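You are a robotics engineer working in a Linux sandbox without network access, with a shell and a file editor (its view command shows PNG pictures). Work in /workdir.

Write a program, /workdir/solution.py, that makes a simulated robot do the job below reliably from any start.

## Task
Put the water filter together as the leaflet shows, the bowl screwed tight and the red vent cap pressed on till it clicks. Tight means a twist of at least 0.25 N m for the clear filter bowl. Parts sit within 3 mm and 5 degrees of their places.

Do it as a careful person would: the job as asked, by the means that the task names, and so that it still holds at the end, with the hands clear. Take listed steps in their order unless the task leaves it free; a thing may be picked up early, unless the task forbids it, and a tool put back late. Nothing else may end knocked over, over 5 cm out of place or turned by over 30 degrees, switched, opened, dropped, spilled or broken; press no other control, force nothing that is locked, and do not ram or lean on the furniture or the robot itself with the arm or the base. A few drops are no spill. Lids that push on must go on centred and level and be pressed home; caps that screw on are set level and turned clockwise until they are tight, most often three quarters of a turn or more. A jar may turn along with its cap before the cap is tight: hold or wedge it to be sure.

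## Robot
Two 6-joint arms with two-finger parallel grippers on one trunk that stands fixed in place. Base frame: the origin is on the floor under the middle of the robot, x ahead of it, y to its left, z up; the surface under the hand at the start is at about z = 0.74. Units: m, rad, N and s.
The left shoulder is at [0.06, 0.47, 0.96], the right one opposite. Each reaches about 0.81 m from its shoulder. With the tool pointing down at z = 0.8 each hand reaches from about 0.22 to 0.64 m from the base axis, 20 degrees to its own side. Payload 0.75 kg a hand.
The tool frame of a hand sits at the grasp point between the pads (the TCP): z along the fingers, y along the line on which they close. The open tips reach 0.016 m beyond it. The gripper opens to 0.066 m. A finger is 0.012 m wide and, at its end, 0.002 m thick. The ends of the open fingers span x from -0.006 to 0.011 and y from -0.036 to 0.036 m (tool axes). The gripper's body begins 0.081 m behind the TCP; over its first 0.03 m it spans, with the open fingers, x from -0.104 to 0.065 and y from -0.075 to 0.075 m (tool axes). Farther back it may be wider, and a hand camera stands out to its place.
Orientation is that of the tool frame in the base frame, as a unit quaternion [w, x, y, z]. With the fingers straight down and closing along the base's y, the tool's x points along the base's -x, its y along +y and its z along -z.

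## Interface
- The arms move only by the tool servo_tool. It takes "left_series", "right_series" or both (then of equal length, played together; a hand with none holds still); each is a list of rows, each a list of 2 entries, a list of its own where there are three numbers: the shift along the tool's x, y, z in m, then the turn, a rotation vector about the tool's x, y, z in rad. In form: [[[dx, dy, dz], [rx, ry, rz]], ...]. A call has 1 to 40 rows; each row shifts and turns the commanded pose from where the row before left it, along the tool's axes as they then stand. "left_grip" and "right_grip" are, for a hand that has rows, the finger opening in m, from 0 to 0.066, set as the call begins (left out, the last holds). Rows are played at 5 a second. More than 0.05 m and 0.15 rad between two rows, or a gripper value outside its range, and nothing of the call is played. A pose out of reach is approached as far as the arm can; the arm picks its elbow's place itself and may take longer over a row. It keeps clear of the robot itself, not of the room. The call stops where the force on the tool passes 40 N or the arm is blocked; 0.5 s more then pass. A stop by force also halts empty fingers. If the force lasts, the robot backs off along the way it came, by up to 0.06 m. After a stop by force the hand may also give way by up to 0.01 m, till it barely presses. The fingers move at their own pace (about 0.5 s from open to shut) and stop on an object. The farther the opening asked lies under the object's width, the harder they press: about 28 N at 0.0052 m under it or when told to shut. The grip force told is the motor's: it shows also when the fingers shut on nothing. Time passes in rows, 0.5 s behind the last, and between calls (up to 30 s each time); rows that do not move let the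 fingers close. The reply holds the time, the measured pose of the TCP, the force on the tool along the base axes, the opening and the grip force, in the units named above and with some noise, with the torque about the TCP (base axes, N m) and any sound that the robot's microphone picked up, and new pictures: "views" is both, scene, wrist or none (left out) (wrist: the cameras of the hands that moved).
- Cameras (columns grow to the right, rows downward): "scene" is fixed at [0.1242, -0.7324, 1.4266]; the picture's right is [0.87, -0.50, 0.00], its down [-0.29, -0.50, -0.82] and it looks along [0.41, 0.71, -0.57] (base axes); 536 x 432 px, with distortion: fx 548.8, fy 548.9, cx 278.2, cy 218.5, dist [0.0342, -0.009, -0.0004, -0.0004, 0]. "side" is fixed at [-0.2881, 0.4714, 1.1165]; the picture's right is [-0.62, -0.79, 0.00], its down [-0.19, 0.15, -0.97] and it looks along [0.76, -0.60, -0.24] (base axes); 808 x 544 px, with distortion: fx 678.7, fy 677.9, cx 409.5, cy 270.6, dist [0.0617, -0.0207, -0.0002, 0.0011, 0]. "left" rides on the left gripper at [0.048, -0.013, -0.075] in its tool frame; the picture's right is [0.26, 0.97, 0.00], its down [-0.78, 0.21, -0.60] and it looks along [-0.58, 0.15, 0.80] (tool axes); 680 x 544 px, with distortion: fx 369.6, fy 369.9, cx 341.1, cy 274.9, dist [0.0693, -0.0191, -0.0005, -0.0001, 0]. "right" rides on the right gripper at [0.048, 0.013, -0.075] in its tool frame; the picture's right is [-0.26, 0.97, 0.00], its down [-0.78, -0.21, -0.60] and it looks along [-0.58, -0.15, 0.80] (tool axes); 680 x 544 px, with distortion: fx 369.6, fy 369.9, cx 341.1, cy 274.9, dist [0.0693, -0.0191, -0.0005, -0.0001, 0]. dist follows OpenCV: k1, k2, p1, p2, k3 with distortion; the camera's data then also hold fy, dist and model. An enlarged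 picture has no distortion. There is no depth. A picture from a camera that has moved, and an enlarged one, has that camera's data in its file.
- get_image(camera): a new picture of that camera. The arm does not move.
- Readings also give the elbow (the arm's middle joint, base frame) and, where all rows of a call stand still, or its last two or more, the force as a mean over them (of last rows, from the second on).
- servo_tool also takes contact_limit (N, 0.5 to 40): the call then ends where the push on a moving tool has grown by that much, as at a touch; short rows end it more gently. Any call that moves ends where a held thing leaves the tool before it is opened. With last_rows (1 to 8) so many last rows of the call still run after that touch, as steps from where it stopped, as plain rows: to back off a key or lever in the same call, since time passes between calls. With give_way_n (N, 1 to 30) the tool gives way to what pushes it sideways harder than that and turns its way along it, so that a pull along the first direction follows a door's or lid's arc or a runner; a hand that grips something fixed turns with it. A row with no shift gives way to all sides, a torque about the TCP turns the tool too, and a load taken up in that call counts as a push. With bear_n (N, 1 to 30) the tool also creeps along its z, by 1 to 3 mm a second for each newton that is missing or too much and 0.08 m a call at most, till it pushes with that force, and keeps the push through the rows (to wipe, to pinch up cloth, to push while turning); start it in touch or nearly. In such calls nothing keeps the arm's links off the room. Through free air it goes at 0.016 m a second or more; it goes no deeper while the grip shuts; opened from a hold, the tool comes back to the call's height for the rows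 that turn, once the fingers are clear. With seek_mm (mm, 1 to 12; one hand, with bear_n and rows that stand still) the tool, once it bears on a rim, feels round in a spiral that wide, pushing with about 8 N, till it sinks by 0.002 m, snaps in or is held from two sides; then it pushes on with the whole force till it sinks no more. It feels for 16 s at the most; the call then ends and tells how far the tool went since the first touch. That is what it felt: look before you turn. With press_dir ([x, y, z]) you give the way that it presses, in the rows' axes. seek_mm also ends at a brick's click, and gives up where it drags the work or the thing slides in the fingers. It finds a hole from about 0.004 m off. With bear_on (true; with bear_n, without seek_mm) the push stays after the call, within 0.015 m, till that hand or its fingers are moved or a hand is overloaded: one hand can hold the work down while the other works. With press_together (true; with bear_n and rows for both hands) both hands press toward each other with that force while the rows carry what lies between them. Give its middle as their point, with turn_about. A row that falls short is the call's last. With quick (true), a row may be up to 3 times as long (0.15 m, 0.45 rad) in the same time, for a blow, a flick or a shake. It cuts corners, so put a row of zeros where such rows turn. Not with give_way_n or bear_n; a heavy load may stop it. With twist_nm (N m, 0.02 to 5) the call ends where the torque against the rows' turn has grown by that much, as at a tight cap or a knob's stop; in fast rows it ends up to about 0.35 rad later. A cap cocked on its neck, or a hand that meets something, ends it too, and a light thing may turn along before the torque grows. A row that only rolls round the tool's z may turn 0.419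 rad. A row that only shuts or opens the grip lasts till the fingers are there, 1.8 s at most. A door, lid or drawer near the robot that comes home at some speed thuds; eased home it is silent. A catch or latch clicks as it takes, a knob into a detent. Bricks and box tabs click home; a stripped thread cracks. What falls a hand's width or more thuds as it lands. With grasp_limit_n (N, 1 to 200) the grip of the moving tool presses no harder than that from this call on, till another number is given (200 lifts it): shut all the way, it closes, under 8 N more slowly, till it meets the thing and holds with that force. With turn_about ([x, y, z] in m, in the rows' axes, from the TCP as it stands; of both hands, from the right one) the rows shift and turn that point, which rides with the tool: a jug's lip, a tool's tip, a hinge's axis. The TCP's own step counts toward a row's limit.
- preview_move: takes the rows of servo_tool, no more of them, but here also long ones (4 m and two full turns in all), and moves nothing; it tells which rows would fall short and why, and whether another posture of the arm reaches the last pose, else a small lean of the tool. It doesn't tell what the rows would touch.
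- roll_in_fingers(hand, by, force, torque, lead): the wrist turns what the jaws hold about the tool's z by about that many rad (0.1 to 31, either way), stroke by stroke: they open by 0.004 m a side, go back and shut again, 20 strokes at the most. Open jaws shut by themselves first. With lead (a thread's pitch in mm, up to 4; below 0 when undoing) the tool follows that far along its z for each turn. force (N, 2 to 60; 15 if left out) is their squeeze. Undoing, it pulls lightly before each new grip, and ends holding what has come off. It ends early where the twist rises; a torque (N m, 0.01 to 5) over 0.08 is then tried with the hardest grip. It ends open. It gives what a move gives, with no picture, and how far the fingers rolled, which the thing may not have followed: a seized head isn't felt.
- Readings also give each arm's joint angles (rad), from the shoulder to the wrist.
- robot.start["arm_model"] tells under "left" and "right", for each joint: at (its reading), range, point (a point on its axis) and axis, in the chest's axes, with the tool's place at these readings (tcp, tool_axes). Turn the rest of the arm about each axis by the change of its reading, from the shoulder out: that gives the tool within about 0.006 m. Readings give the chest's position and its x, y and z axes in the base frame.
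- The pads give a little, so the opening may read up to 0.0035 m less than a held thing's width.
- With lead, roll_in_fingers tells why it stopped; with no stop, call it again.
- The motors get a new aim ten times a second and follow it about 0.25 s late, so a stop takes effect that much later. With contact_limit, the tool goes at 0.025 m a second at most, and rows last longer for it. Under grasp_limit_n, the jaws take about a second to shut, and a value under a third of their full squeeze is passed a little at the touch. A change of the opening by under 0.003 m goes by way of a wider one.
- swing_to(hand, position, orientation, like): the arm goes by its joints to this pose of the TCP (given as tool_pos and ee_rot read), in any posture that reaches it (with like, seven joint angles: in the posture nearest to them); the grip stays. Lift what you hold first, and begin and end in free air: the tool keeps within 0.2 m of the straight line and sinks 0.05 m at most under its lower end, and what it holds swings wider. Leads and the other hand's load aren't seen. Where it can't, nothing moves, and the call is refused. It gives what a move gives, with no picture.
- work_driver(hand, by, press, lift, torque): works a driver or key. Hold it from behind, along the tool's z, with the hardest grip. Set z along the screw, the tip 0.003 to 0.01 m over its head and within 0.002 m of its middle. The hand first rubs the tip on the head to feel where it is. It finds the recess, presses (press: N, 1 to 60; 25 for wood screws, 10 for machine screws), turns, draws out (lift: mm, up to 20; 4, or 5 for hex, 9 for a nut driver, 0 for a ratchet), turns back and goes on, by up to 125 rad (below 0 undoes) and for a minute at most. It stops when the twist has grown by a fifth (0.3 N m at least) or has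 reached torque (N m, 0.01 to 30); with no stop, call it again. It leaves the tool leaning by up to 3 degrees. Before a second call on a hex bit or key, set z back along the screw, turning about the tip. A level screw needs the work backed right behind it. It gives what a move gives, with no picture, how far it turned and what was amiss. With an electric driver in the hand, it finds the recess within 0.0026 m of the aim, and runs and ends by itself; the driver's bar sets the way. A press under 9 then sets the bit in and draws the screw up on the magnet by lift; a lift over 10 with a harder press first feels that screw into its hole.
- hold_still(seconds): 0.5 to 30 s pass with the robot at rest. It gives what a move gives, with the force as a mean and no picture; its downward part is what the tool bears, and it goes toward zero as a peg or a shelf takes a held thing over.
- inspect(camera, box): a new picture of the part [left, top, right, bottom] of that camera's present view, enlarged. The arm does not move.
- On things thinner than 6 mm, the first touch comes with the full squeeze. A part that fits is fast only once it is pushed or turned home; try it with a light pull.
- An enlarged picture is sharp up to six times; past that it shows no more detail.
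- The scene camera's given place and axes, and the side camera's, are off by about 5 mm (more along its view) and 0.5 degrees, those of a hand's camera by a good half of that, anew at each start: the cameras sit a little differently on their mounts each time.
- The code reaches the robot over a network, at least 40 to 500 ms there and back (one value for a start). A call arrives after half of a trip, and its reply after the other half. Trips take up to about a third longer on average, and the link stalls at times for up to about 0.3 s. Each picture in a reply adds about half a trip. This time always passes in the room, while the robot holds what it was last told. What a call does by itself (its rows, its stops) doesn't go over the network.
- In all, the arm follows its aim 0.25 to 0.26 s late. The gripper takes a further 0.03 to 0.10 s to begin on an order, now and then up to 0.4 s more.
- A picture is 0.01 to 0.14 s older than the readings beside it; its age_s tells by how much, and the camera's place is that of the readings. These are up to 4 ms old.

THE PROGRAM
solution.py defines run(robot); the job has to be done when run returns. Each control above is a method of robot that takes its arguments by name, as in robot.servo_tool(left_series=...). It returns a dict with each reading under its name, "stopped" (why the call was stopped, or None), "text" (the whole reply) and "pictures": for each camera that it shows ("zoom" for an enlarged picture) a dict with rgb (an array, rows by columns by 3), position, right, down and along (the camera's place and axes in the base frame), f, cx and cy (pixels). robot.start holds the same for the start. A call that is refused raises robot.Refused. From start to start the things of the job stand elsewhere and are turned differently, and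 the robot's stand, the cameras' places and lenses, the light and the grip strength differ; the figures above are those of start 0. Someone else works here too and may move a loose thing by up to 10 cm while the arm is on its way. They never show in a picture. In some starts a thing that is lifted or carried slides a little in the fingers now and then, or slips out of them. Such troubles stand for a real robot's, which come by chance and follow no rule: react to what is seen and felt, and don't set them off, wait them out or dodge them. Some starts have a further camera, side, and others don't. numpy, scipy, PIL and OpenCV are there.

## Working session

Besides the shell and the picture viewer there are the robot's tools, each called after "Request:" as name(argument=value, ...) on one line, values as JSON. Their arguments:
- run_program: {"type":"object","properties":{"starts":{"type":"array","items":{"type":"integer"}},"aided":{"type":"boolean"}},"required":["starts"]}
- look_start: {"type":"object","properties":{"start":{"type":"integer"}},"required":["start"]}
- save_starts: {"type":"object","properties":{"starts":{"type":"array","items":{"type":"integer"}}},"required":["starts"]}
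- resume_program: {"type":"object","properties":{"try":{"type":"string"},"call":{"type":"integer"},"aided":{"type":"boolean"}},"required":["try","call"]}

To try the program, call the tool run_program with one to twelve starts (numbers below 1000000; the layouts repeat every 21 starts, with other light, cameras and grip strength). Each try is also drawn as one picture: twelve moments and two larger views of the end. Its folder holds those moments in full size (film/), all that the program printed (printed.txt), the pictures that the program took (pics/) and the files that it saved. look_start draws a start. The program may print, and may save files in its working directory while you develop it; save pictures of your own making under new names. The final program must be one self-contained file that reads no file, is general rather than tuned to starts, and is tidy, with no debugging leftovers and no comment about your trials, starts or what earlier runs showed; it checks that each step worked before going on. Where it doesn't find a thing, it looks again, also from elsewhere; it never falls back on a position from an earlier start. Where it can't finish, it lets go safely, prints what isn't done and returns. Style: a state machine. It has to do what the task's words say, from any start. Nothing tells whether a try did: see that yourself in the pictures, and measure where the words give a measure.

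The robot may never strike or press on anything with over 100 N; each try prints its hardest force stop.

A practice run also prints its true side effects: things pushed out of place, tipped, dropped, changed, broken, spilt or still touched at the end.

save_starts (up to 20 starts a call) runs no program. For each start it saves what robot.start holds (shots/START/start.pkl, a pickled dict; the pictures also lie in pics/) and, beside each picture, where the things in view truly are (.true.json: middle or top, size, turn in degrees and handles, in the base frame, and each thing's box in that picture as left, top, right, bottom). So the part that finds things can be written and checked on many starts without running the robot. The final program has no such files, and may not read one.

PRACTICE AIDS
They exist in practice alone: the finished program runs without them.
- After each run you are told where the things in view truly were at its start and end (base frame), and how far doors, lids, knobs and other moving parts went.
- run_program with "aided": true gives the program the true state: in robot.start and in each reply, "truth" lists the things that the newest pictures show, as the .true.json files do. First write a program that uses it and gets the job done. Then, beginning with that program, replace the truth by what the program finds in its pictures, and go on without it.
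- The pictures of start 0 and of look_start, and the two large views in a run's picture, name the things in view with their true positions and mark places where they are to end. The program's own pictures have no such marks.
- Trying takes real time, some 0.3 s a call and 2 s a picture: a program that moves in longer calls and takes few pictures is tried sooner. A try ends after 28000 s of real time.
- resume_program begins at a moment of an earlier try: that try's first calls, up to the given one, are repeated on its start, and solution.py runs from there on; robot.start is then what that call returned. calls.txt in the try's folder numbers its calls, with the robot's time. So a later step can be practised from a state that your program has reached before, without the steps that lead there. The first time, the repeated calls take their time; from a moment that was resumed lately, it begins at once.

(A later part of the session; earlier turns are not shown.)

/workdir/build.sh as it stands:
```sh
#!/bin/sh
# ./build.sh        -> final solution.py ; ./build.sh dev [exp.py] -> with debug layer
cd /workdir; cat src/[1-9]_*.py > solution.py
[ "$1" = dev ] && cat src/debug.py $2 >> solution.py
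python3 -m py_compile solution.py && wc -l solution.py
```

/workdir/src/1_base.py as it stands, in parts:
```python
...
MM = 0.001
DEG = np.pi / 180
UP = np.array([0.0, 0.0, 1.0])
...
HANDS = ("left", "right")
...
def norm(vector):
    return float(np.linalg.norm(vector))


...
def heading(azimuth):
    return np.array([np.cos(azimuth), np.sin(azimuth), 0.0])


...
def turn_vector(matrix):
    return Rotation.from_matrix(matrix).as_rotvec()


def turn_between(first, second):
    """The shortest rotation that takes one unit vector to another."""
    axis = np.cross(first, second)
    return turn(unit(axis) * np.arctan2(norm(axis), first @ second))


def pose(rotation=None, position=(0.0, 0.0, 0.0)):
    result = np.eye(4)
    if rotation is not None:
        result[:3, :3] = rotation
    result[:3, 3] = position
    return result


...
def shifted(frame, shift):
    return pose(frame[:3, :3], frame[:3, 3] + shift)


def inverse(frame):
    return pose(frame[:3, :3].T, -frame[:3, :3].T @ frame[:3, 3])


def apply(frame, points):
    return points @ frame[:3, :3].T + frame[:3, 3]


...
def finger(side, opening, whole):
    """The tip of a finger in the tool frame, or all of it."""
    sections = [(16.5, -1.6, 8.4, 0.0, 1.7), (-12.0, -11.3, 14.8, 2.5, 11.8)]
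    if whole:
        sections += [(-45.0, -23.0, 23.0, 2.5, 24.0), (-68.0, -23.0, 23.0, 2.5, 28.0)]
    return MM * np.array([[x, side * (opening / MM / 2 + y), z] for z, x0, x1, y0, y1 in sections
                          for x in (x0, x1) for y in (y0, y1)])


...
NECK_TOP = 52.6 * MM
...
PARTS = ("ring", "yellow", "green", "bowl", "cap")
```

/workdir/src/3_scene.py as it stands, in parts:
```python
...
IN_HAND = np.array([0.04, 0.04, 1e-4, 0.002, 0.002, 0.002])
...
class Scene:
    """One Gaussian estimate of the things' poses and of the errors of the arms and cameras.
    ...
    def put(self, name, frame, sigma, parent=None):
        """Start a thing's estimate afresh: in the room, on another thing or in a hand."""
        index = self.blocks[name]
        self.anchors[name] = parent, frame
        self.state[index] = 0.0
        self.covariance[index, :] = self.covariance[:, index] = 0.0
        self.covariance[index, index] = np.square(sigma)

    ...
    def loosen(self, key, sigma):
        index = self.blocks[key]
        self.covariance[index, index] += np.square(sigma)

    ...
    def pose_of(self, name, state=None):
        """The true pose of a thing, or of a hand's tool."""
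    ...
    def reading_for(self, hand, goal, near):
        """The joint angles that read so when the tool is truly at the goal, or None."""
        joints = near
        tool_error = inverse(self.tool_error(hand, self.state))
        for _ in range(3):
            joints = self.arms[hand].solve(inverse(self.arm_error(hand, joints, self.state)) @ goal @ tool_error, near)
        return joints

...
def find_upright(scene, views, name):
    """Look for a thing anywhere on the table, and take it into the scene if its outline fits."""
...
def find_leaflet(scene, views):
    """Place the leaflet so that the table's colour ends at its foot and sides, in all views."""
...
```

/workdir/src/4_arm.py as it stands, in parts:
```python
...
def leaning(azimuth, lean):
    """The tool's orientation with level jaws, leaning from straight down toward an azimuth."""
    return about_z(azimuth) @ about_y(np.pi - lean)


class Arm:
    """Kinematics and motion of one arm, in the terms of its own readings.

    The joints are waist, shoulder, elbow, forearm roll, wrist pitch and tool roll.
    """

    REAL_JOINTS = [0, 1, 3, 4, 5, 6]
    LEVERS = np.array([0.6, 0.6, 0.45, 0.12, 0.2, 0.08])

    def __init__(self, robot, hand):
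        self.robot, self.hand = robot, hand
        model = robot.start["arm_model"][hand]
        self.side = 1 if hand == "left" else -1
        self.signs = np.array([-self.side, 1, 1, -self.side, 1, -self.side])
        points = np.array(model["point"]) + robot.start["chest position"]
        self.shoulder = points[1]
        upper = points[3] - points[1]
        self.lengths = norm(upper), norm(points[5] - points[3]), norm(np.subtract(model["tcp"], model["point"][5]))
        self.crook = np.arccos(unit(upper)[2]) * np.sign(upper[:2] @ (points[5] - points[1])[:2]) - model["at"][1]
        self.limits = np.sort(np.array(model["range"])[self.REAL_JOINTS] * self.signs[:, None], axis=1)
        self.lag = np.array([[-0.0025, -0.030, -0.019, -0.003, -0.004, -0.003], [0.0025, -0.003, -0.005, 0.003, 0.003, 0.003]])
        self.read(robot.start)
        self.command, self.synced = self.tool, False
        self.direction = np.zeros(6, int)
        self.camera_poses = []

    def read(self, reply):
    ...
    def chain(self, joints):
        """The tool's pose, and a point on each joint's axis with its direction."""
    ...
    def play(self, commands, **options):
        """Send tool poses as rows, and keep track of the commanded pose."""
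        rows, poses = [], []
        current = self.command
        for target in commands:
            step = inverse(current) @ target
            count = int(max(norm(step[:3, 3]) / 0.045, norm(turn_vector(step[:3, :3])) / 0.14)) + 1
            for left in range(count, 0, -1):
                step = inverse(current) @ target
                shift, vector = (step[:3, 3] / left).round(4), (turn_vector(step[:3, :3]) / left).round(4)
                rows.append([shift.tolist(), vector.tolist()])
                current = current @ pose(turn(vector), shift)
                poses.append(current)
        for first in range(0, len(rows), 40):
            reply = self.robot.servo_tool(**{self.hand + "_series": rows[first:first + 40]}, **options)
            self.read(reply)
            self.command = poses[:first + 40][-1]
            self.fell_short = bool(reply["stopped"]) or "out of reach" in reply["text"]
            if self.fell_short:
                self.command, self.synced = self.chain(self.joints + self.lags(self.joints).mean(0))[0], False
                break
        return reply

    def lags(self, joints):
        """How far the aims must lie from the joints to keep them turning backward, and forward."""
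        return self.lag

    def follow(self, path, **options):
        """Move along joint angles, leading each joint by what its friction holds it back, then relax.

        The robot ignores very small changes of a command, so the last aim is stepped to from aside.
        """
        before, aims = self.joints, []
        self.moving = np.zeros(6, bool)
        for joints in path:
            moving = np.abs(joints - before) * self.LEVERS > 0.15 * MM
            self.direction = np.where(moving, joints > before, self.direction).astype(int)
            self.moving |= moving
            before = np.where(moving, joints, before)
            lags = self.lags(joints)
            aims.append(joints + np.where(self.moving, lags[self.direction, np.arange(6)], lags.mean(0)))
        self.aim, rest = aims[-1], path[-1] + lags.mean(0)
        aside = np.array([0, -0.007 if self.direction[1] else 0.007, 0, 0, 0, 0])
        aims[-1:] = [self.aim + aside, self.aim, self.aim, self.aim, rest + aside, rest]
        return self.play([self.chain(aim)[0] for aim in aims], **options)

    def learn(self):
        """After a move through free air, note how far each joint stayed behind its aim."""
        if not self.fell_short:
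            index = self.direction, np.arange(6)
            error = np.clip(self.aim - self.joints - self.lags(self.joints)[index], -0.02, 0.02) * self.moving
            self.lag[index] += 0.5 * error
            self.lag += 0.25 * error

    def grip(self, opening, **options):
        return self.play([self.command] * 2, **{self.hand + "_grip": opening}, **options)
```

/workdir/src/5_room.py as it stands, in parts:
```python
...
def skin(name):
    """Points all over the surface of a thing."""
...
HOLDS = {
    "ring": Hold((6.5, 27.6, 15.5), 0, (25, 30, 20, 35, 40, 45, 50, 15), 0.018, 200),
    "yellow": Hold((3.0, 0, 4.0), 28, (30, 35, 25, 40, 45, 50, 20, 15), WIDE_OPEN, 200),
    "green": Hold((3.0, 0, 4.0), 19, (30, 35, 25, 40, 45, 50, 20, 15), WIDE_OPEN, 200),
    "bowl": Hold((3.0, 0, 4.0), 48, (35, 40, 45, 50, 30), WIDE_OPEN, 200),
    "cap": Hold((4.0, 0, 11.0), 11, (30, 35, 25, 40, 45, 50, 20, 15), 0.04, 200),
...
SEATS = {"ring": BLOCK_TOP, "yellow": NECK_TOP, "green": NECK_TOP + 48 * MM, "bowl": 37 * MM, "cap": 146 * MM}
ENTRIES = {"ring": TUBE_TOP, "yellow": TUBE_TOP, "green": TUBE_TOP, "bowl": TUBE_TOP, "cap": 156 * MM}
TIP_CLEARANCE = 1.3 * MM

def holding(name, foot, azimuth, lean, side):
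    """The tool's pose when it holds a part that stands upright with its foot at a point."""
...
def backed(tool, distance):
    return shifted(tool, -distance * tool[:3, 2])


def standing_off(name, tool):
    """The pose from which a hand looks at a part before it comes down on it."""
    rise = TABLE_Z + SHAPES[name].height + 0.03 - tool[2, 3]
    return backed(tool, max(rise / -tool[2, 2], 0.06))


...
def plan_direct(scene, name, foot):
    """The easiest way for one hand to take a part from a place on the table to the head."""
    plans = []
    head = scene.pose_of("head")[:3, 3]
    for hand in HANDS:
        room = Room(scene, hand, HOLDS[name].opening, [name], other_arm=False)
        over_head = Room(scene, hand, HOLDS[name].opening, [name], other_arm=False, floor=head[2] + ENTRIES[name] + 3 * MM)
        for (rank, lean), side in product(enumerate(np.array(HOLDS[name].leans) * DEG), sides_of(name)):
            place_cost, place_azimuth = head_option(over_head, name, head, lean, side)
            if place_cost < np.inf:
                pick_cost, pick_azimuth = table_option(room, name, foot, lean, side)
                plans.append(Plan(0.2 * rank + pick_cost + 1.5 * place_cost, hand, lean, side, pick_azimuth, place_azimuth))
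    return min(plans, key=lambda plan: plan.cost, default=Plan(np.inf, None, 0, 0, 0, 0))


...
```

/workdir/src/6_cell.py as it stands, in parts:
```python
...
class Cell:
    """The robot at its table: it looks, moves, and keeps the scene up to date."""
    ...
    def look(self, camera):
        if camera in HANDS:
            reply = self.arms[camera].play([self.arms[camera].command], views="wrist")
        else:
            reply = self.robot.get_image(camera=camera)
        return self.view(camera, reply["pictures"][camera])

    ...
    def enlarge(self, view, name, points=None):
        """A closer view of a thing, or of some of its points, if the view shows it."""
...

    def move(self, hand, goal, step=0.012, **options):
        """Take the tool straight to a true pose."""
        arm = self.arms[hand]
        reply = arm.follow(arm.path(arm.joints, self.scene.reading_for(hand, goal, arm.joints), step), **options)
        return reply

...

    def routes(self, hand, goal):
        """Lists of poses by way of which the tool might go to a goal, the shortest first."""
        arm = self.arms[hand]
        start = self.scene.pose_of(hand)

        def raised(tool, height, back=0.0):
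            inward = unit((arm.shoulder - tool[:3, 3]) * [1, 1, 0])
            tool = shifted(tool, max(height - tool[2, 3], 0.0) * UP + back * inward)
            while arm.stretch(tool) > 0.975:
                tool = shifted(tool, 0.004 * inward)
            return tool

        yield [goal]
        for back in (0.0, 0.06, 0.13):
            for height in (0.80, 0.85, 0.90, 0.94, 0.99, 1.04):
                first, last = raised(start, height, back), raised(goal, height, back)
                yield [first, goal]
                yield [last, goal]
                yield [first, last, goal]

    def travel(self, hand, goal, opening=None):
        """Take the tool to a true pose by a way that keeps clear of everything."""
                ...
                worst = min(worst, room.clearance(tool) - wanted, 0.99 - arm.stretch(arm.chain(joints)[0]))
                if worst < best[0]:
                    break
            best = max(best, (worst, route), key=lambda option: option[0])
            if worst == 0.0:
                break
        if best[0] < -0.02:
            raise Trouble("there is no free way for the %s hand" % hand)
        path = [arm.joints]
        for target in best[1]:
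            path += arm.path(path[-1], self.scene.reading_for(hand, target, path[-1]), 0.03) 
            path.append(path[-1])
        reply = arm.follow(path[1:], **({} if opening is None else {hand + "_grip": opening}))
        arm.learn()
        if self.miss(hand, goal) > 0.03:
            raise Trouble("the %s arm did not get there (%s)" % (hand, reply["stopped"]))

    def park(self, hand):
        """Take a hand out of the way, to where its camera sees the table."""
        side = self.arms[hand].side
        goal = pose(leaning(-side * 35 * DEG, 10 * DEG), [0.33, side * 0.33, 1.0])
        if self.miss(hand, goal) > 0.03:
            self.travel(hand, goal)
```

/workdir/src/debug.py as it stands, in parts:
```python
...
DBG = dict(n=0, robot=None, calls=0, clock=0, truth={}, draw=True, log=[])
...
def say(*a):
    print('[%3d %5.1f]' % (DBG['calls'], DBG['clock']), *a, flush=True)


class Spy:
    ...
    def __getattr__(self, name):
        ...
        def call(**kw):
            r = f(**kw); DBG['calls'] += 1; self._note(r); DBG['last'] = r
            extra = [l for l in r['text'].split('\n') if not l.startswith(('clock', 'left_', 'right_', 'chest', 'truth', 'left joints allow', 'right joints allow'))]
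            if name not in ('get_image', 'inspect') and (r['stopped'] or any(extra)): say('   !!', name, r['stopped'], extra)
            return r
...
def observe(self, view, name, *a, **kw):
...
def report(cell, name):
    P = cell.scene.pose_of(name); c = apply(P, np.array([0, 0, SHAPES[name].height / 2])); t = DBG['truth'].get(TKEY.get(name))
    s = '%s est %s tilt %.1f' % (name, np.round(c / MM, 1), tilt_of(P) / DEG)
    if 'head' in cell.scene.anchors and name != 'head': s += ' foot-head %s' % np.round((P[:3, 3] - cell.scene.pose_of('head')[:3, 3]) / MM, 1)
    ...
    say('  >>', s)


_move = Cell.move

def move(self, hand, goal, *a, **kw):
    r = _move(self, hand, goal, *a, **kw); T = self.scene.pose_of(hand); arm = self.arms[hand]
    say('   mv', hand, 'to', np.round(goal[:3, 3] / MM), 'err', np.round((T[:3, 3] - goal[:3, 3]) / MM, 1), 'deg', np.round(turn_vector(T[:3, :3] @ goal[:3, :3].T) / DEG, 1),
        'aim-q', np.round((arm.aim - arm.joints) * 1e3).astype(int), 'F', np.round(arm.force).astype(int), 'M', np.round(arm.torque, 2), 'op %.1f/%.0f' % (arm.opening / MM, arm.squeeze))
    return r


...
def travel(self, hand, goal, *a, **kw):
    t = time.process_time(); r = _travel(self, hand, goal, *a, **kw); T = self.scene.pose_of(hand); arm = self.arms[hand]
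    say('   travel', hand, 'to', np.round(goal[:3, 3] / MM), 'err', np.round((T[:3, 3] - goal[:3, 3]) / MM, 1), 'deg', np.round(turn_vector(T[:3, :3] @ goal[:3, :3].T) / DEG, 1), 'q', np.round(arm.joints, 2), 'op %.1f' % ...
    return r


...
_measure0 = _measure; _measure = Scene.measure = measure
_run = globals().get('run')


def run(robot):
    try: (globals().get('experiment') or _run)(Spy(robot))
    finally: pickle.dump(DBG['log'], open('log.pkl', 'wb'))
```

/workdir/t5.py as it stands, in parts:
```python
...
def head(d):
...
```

```bash
cd /workdir
python3 - <<'E'
p='src/4_arm.py'; s=open(p).read()
s=s.replace('''                self.command, self.synced = self.chain(self.joints + self.lags(self.joints).mean(0))[0], False
''','''                self.command, self.synced = self.tool, False
''')
s=s.replace('''        """Move along joint angles, leading each joint by what its friction holds it back, then relax.

        The robot ignores very small changes of a command, so the last aim is stepped to from aside.
        """''','''        """Move along joint angles, leading each joint by what its friction holds it back, then relax."""''')
s=s.replace('''        self.aim, rest = aims[-1], path[-1] + lags.mean(0)
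        aside = np.array([0, -0.007 if self.direction[1] else 0.007, 0, 0, 0, 0])
        aims[-1:] = [self.aim + aside, self.aim, self.aim, self.aim, rest + aside, rest]
''','''        self.aim = aims[-1]
        aims += [self.aim, self.aim, path[-1] + lags.mean(0)]
''')
s=s.replace('''        if not self.fell_short:
            index = self.direction, np.arange(6)
            error = np.clip(self.aim - self.joints - self.lags(self.joints)[index], -0.02, 0.02) * self.moving
            self.lag[index] += 0.5 * error
            self.lag += 0.25 * error
''','''        index = self.direction, np.arange(6)
        error = (self.aim - self.joints - self.lags(self.joints)[index]) * self.moving
        if not self.fell_short and (np.abs(error) * self.LEVERS).max() < 8 * MM:
            self.lag[index] += self.LEARNING * error
            self.lag = np.clip(self.lag + 0.3 * self.LEARNING * error, self.LAG - self.LAG_RANGE, self.LAG + self.LAG_RANGE)
''')
s=s.replace('''        self.lag = np.array([[-0.0025, -0.030, -0.019, -0.003, -0.004, -0.003], [0.0025, -0.003, -0.005, 0.003, 0.003, 0.003]])''','''        self.lag = self.LAG.copy()''')
s=s.replace('''0.12, 0.2, 0.08])
''','''0.12, 0.2, 0.08])
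    LAG = np.array([[-0.0025, -0.032, -0.013, -0.003, -0.004, -0.003], [0.0025, -0.006, -0.002, 0.003, 0.003, 0.003]])
    LAG_RANGE = np.array([0.005, 0.02, 0.014, 0.008, 0.01, 0.008])
    LEARNING = np.array([0.35, 0.55, 0.5, 0.15, 0.25, 0.15])
''')
open(p,'w').write(s)
p='src/6_cell.py'; s=open(p).read()
a=s.index('    def move('); b=s.index('    def routes(')
s=s[:a]+'''    def move(self, hand, *goals, step=0.012, **options):
        """Take the tool straight through some true poses."""
        arm = self.arms[hand]
        path = [arm.joints]
        for goal in goals:
            path += path[-1:] + arm.path(path[-1], self.scene.reading_for(hand, goal, path[-1]), step)
        return arm.follow(path[2:], **options)

    def miss(self, hand, goal, point=(0.0, 0.0, 0.0)):
        """How far a point of the tool is from where it should be; height counts half."""
        tool = self.scene.pose_of(hand)
        shift = (apply(tool, np.array(point)) - apply(goal, np.array(point))) * [1, 1, 0.5]
        return max(norm(shift), 0.03 * norm(turn_vector(tool[:3, :3].T @ goal[:3, :3])))

    def settle(self, hand, goal, tolerance, point=(0.0, 0.0, 0.0), tries=6):
        """Take the tool to a true pose in free air. Small corrections need a run-up from above."""
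        for _ in range(tries):
            miss = self.miss(hand, goal, point)
            if miss < tolerance:
                return True
            if miss > 4 * MM:
                self.move(hand, goal, step=np.clip(miss / 4, 0.003, 0.012))
            else:
                self.move(hand, shifted(goal, 7 * MM * UP), goal, step=0.003)
            self.arms[hand].learn()
        return self.miss(hand, goal, point) < tolerance

'''+s[b:]
s=s.replace('''        path = [arm.joints]
        for target in best[1]:
            path += arm.path(path[-1], self.scene.reading_for(hand, target, path[-1]), 0.03) 
            path.append(path[-1])
        reply = arm.follow(path[1:], **({} if opening is None else {hand + "_grip": opening}))
''','''        reply = self.move(hand, *best[1], step=0.03, **({} if opening is None else {hand + "_grip": opening}))
''')
open(p,'w').write(s)
p='src/5_room.py'; s=open(p).read()
s=s.replace("0, (25, 30, 20, 35, 40, 45, 50, 15), 0.018, 200)","0, (40, 45, 35, 50), 0.018, 200)")
s=s.replace("floor=head[2] + ENTRIES[name] + 3 * MM)","floor=head[2] + max(SEATS[name], NECK_TOP) + 3 * MM)")
s=s.replace("TIP_CLEARANCE = 1.3 * MM","TIP_CLEARANCE = 3.0 * MM")
open(p,'w').write(s)
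p='src/1_base.py'; s=open(p).read()
s=s.replace("[(-45.0, -23.0, 23.0, 2.5, 24.0), (-68.0, -23.0, 23.0, 2.5, 28.0)]","[(-47.0, -26.0, 26.0, 2.5, 27.0), (-70.0, -24.0, 24.0, 2.5, 29.0)]")
open(p,'w').write(s)
p='src/debug.py'; s=open(p).read()
s=s.replace('''def move(self, hand, goal, *a, **kw):
    r = _move(self, hand, goal, *a, **kw);''','''def move(self, hand, *goals, **kw):
    r = _move(self, hand, *goals, **kw); goal = goals[-1];''')
s=s.replace("'right joints allow'))","'right joints allow', 'stops so far'))")
s=s.replace("""    say('   travel', hand, 'to', np.round(goal[:3, 3] / MM), 'err', np.round((T[:3, 3] - goal[:3, 3]) / MM, 1), 'deg', np.round(turn_vector(T[:3, :3] @ goal[:3, :3].T) / DEG, 1), 'q',""","""    say('   travel', hand, 'q',""")
s=s.replace('''_run = globals().get('run')
''','''_run = globals().get('run')


def keep(cell, tag, **extra):
    d = dict(scene={k: v for k, v in vars(cell.scene).items() if k != 'arms'}, casts=cell.casts, arms={h: {k: v for k, v in vars(a).items() if k != 'robot'} for h, a in cell.arms.items()},
             extra={k: vars(v) if isinstance(v, Plan) else v for k, v in extra.items()}, calls=DBG['calls'])
    pickle.dump(d, open('keep_%s.pkl' % tag, 'wb')); say('KEEP', tag, 'at call', DBG['calls'])


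def restore(robot, path):
    d = pickle.load(open(path, 'rb')); cell = Cell.__new__(Cell); cell.robot = robot; cell.casts = d['casts']; cell.arms = {}
    for h in HANDS: a = cell.arms[h] = Arm.__new__(Arm); vars(a).update(d['arms'][h]); a.robot = robot
    cell.scene = Scene.__new__(Scene); vars(cell.scene).update(d['scene']); cell.scene.arms = cell.arms; DBG['calls'] = d['calls']
    return cell, d['extra']
''')
open(p,'w').write(s)
E
cat > e1.py <<'E'


def survey(cell):
    scene = cell.scene; views = cell.first_views
    find_leaflet(scene, views)
    for name in ("head",) + PARTS:
        if find_upright(scene, views, name):
            for view in views: scene.observe(view, name)
            report(cell, name)


def pick(cell, name, plan):
    scene, hand, hold = cell.scene, plan.hand, HOLDS[name]; arm = cell.arms[hand]
    say('PICK', name, plan.hand, np.round([plan.lean / DEG, plan.side, plan.pick_azimuth / DEG, plan.place_azimuth / DEG]))
    grasp = lambda: holding(name, scene.pose_of(name)[:3, 3], plan.pick_azimuth, plan.lean, plan.side)
    cell.park(HANDS[hand == 'left'])
    cell.travel(hand, standing_off(name, grasp()), hold.opening)
    view = cell.look(hand); scene.loosen(name, [0, 0, 0, .001, .001, 0])
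    if not scene.observe(view, name): assert find_upright(scene, [view], name)
    scene.observe(view, 'head')
    cell.settle(hand, backed(grasp(), .03 if name != 'bowl' else .085), 2 * MM)
    view = cell.look(hand); scene.observe(view, name)
    cell.settle(hand, grasp(), 1.2 * MM)
    view = cell.look(hand); scene.observe(view, name); report(cell, name)
    arm.grip(0.0); say('closed', arm.opening, arm.squeeze)
    scene.put(name, inverse(scene.pose_of(hand)) @ scene.pose_of(name), IN_HAND, hand)
    cell.move(hand, shifted(scene.pose_of(hand), .03 * UP)); arm.learn()
    view = cell.look(hand); scene.observe(view, name); report(cell, name); say(arm.opening, arm.squeeze)


def carrying(cell, name, plan, foot, azimuth=None):
    local = cell.scene.local(name); R = leaning(plan.place_azimuth if azimuth is None else azimuth, plan.lean)
    R = turn_between(R @ local[:3, 2], cell.scene.pose_of('head')[:3, 2]) @ R
    return pose(R, foot - R @ local[:3, 3])


def tools(cell, name, plan):
    scene, hand = cell.scene, plan.hand
    at = lambda h, back=0, az=None: carrying(cell, name, plan, apply(scene.pose_of('head'), h * UP) - back * heading(plan.place_azimuth), az)
    def see(zoom=False):
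        view = cell.look(hand); scene.loosen(name, IN_HAND * .3)
        scene.observe(view, name); scene.observe(view, 'head')
        if name == 'cap':
            scene.observe(view, 'bowl'); z = cell.enlarge(view, 'cap', np.vstack([skin('cap'), skin('cap') - .015 * UP])); scene.observe(z, 'cap'); scene.observe(z, 'bowl')
        report(cell, name)
    height = lambda: (inverse(scene.pose_of('head')) @ scene.pose_of(name))[2, 3]
    settle = lambda h, tol, n=6: cell.settle(hand, at(h), tol, scene.local(name)[:3, 3], n)
    return at, see, height, settle


def place(cell, name, plan):
    scene, hand = cell.scene, plan.hand; arm = cell.arms[hand]
    at, see, height, settle = tools(cell, name, plan)
    def enter(top, depth, slack):
        for k in range(8):
            settle(top + .002, .7 * MM, 4)
            cell.move(hand, shifted(at(top + .002), .005 * UP), at(top - depth), step=.003); see()
            if height() < top - depth + slack: return say('ENTERED at try', k)
    top = ENTRIES[name]
    cell.travel(hand, at(top + .012, .07)); see()
    cell.settle(hand, at(top + .012, .03), 3 * MM); see()
    settle(top + .008, 1.5 * MM); see()
    if name == 'ring':
        settle(NECK_TOP + .008, 1.5 * MM); see()
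        keep(cell, 'ring', plan=plan)
        enter(NECK_TOP, .003, .001)
    elif name != 'cap':
        enter(top, .009, .003)
    if name == 'bowl':
        settle(NECK_TOP + .008, 1 * MM); see()
    if name in ('bowl', 'cap'): return keep(cell, name, plan=plan)
    if name != 'ring':
        cell.move(hand, at(SEATS[name] - .001), step=.006); see()
    arm.grip(HOLDS[name].opening)
    scene.put(name, pose(None, SEATS[name] * UP), [.02, .02, 1e-4, .001, .001, .003], 'head')
    cell.move(hand, backed(scene.pose_of(hand), .06)); arm.learn()
    view = cell.look(hand); scene.observe(view, 'head'); scene.observe(view, name); report(cell, name)


def experiment(robot):
    cell = Cell(robot); survey(cell)
    for name in PARTS[:4]:
        plan = plan_direct(cell.scene, name, cell.scene.pose_of(name)[:3, 3])
        pick(cell, name, plan); place(cell, name, plan)
E
./build.sh dev e1.py
```

```text
1523 solution.py
```

Request:
run_program(starts=[1], aided=true)

```text
start 1: the program ran to its end; ended at 385 s after 153 calls; force stops 0; side effects: filter bowl is still touched; picture: runs/013_start1/film.png
truly, at the start (base frame, m): black seal ring middle [0.425, -0.067, 0.744], turned 76.0 degrees; yellow softener cartridge middle [0.362, -0.223, 0.764], turned 169.0 degrees; green carbon cartridge middle [0.48, 0.314, 0.756], turned 60.0 degrees; clear filter bowl middle [0.584, -0.244, 0.799], turned -175.0 degrees; red vent cap middle [0.516, 0.242, 0.748], turned 163.0 degrees
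truly, at the end (base frame, m): black seal ring middle [0.52, -0.05, 0.774], turned 45.0 degrees; yellow softener cartridge middle [0.521, -0.049, 0.817], turned -158.0 degrees; green carbon cartridge middle [0.52, -0.05, 0.857], turned 31.0 degrees; clear filter bowl middle [0.52, -0.051, 0.86], turned -141.0 degrees; red vent cap middle [0.516, 0.242, 0.748], turned 163.0 degrees; leaflet middle [0.76, -0.049, 0.873], turned -94.0 degrees
1 yaw -141.0
[141 355.6]    mv right to [495. -71. 944.] err [ 0.4 -0.4 -4. ] deg [-0.3  0.3 -0.2] aim-q [ -5  -9 -15  15  -3 -19] F [ 0  1 -2] M [ 0.07  0.02 -0.05] op 58.0/31
[142 356.8]      obs bowl right ok sup 0.79 n 141 sur 0.3 d(mm) [ 0.  -0.1  0.1] rot 0.1
[142 356.8]   >> bowl est [495.  -71.7 944.2] tilt 0.5 foot-head [-21.8 -21.1 144.9] | true(142) [498. -71. 944.] tilt 1 yaw -141.0
[143 359.5]    mv right to [517. -50. 939.] err [-0.6 -0.3 -0.3] deg [-0.   0.3  0. ] aim-q [ -4  -6 -16   6  -5  -9] F [-7 -6 -4] M [ 0.25 -0.22 -0.02] op 58.0/31
[144 360.6]      obs bowl right ok sup 0.77 n 150 sur 0.3 d(mm) [-0.1 -0.   0. ] rot 0.1
[144 360.6]   >> bowl est [516.1 -51.3 944. ] tilt 0.3 foot-head [ -0.9  -0.4 144.7] | true(144) [519. -51. 944.] tilt 1 yaw -141.0
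[145 363.6]    mv right to [517. -50. 933.] err [ 0.5 -0.7 -0.4] deg [-0.1  0.1 -0.3] aim-q [ 1 -7 -2 -3 -7 -1] F [ 1  2 -1] M [-0.25  0.2   0.  ] op 58.0/31
[146 366.5]    mv right to [517. -50. 933.] err [-0.3  0.3 -2. ] deg [-0.   0.1  0.2] aim-q [  1 -10  -4   6  -2  -6] F [8 8 1] M [-0.25  0.24  0.03] op 58.0/31
[147 369.6]    mv right to [517. -50. 933.] err [ 0.1 -0.8 -0.1] deg [-0.2  0.   0.1] aim-q [-1 -8 -3 -6 -8  8] F [ 1  1 -1] M [-0.24  0.14 -0.01] op 58.0/32
[148 372.5]    mv right to [517. -50. 933.] err [1.  0.6 0.7] deg [ 0.2 -0.1 -0.2] aim-q [  1 -11   1  10  -5   2] F [-3 -2 -2] M [ 0.22 -0.13 -0.04] op 58.0/31
[149 375.8]    mv right to [517. -50. 922.] err [-0.3 -1.1 -1.6] deg [-0.3  0.3 -0. ] aim-q [ -3 -11  -1   9 -10  -9] F [ 1  1 -2] M [ 0.01 -0.05 -0.01] op 58.0/31
[150 376.9]      obs bowl right ok sup 0.78 n 153 sur 0.3 d(mm) [ 0.1 -0.1 -0. ] rot 0.2
[150 376.9]   >> bowl est [516.2 -51.8 925.5] tilt 0.2 foot-head [ -0.5  -0.6 126.3] | true(150) [520. -51. 926.] tilt 1 yaw -141.0
[150 376.9] ENTERED at try 0
[151 380.5]    mv right to [517. -50. 855.] err [-0.3 -1.  -0.2] deg [-0.3  0.1  0.1] aim-q [  1  -9   0  -2 -11  -4] F [0 0 0] M [-0.21  0.15  0.04] op 58.0/30
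[152 383.4]    mv right to [517. -50. 855.] err [ 0.2 -0.4 -0.2] deg [ 0.1  0.1 -0.1] aim-q [  3 -10   0   4  -8   1] F [-3 -2 -1] M [-0.03 -0.08  0.04] op 58.0/30
[153 384.5]      obs bowl right ok sup 0.81 n 105 sur 1.2 d(mm) [-0.4  0.2 -0.3] rot 0.6
[153 384.5]      obs head right ok sup 0.98 n 50 sur 0.6 d(mm) [-0.1 -0.  -0.1] rot 0.0
[153 384.5]   >> bowl est [516.3 -52.  859.5] tilt 0.6 foot-head [-0.2 -0.2 60.3] | true(153) [520. -51. 860.] tilt 1 yaw -141.0
[153 384.5] KEEP bowl at call 153
```

```bash
cd /workdir && ls && wc -l src/* e1.py && cat build.sh
```

```text
__pycache__
ba.py
build.sh
dev.py
e1.py
e2.py
exp1.py
lay.py
m.py
mont.py
pics
runs
shots
solution.py
src
start0
t1.py
t10.py
t11.py
t2.py
t3.py
t4.py
t5.py
t6.py
t7.py
t8.py
t9.py
tmp
  185 src/1_base.py
  260 src/2_vision.py
  292 src/3_scene.py
  195 src/4_arm.py
  237 src/5_room.py
  133 src/6_cell.py
  137 src/debug.py
  225 src/v0.py
   84 e1.py
 1748 total
#!/bin/sh
# ./build.sh        -> final solution.py ; ./build.sh dev [exp.py] -> with debug layer
cd /workdir; cat src/[1-9]_*.py > solution.py
[ "$1" = dev ] && cat src/debug.py $2 >> solution.py
python3 -m py_compile solution.py && wc -l solution.py
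```

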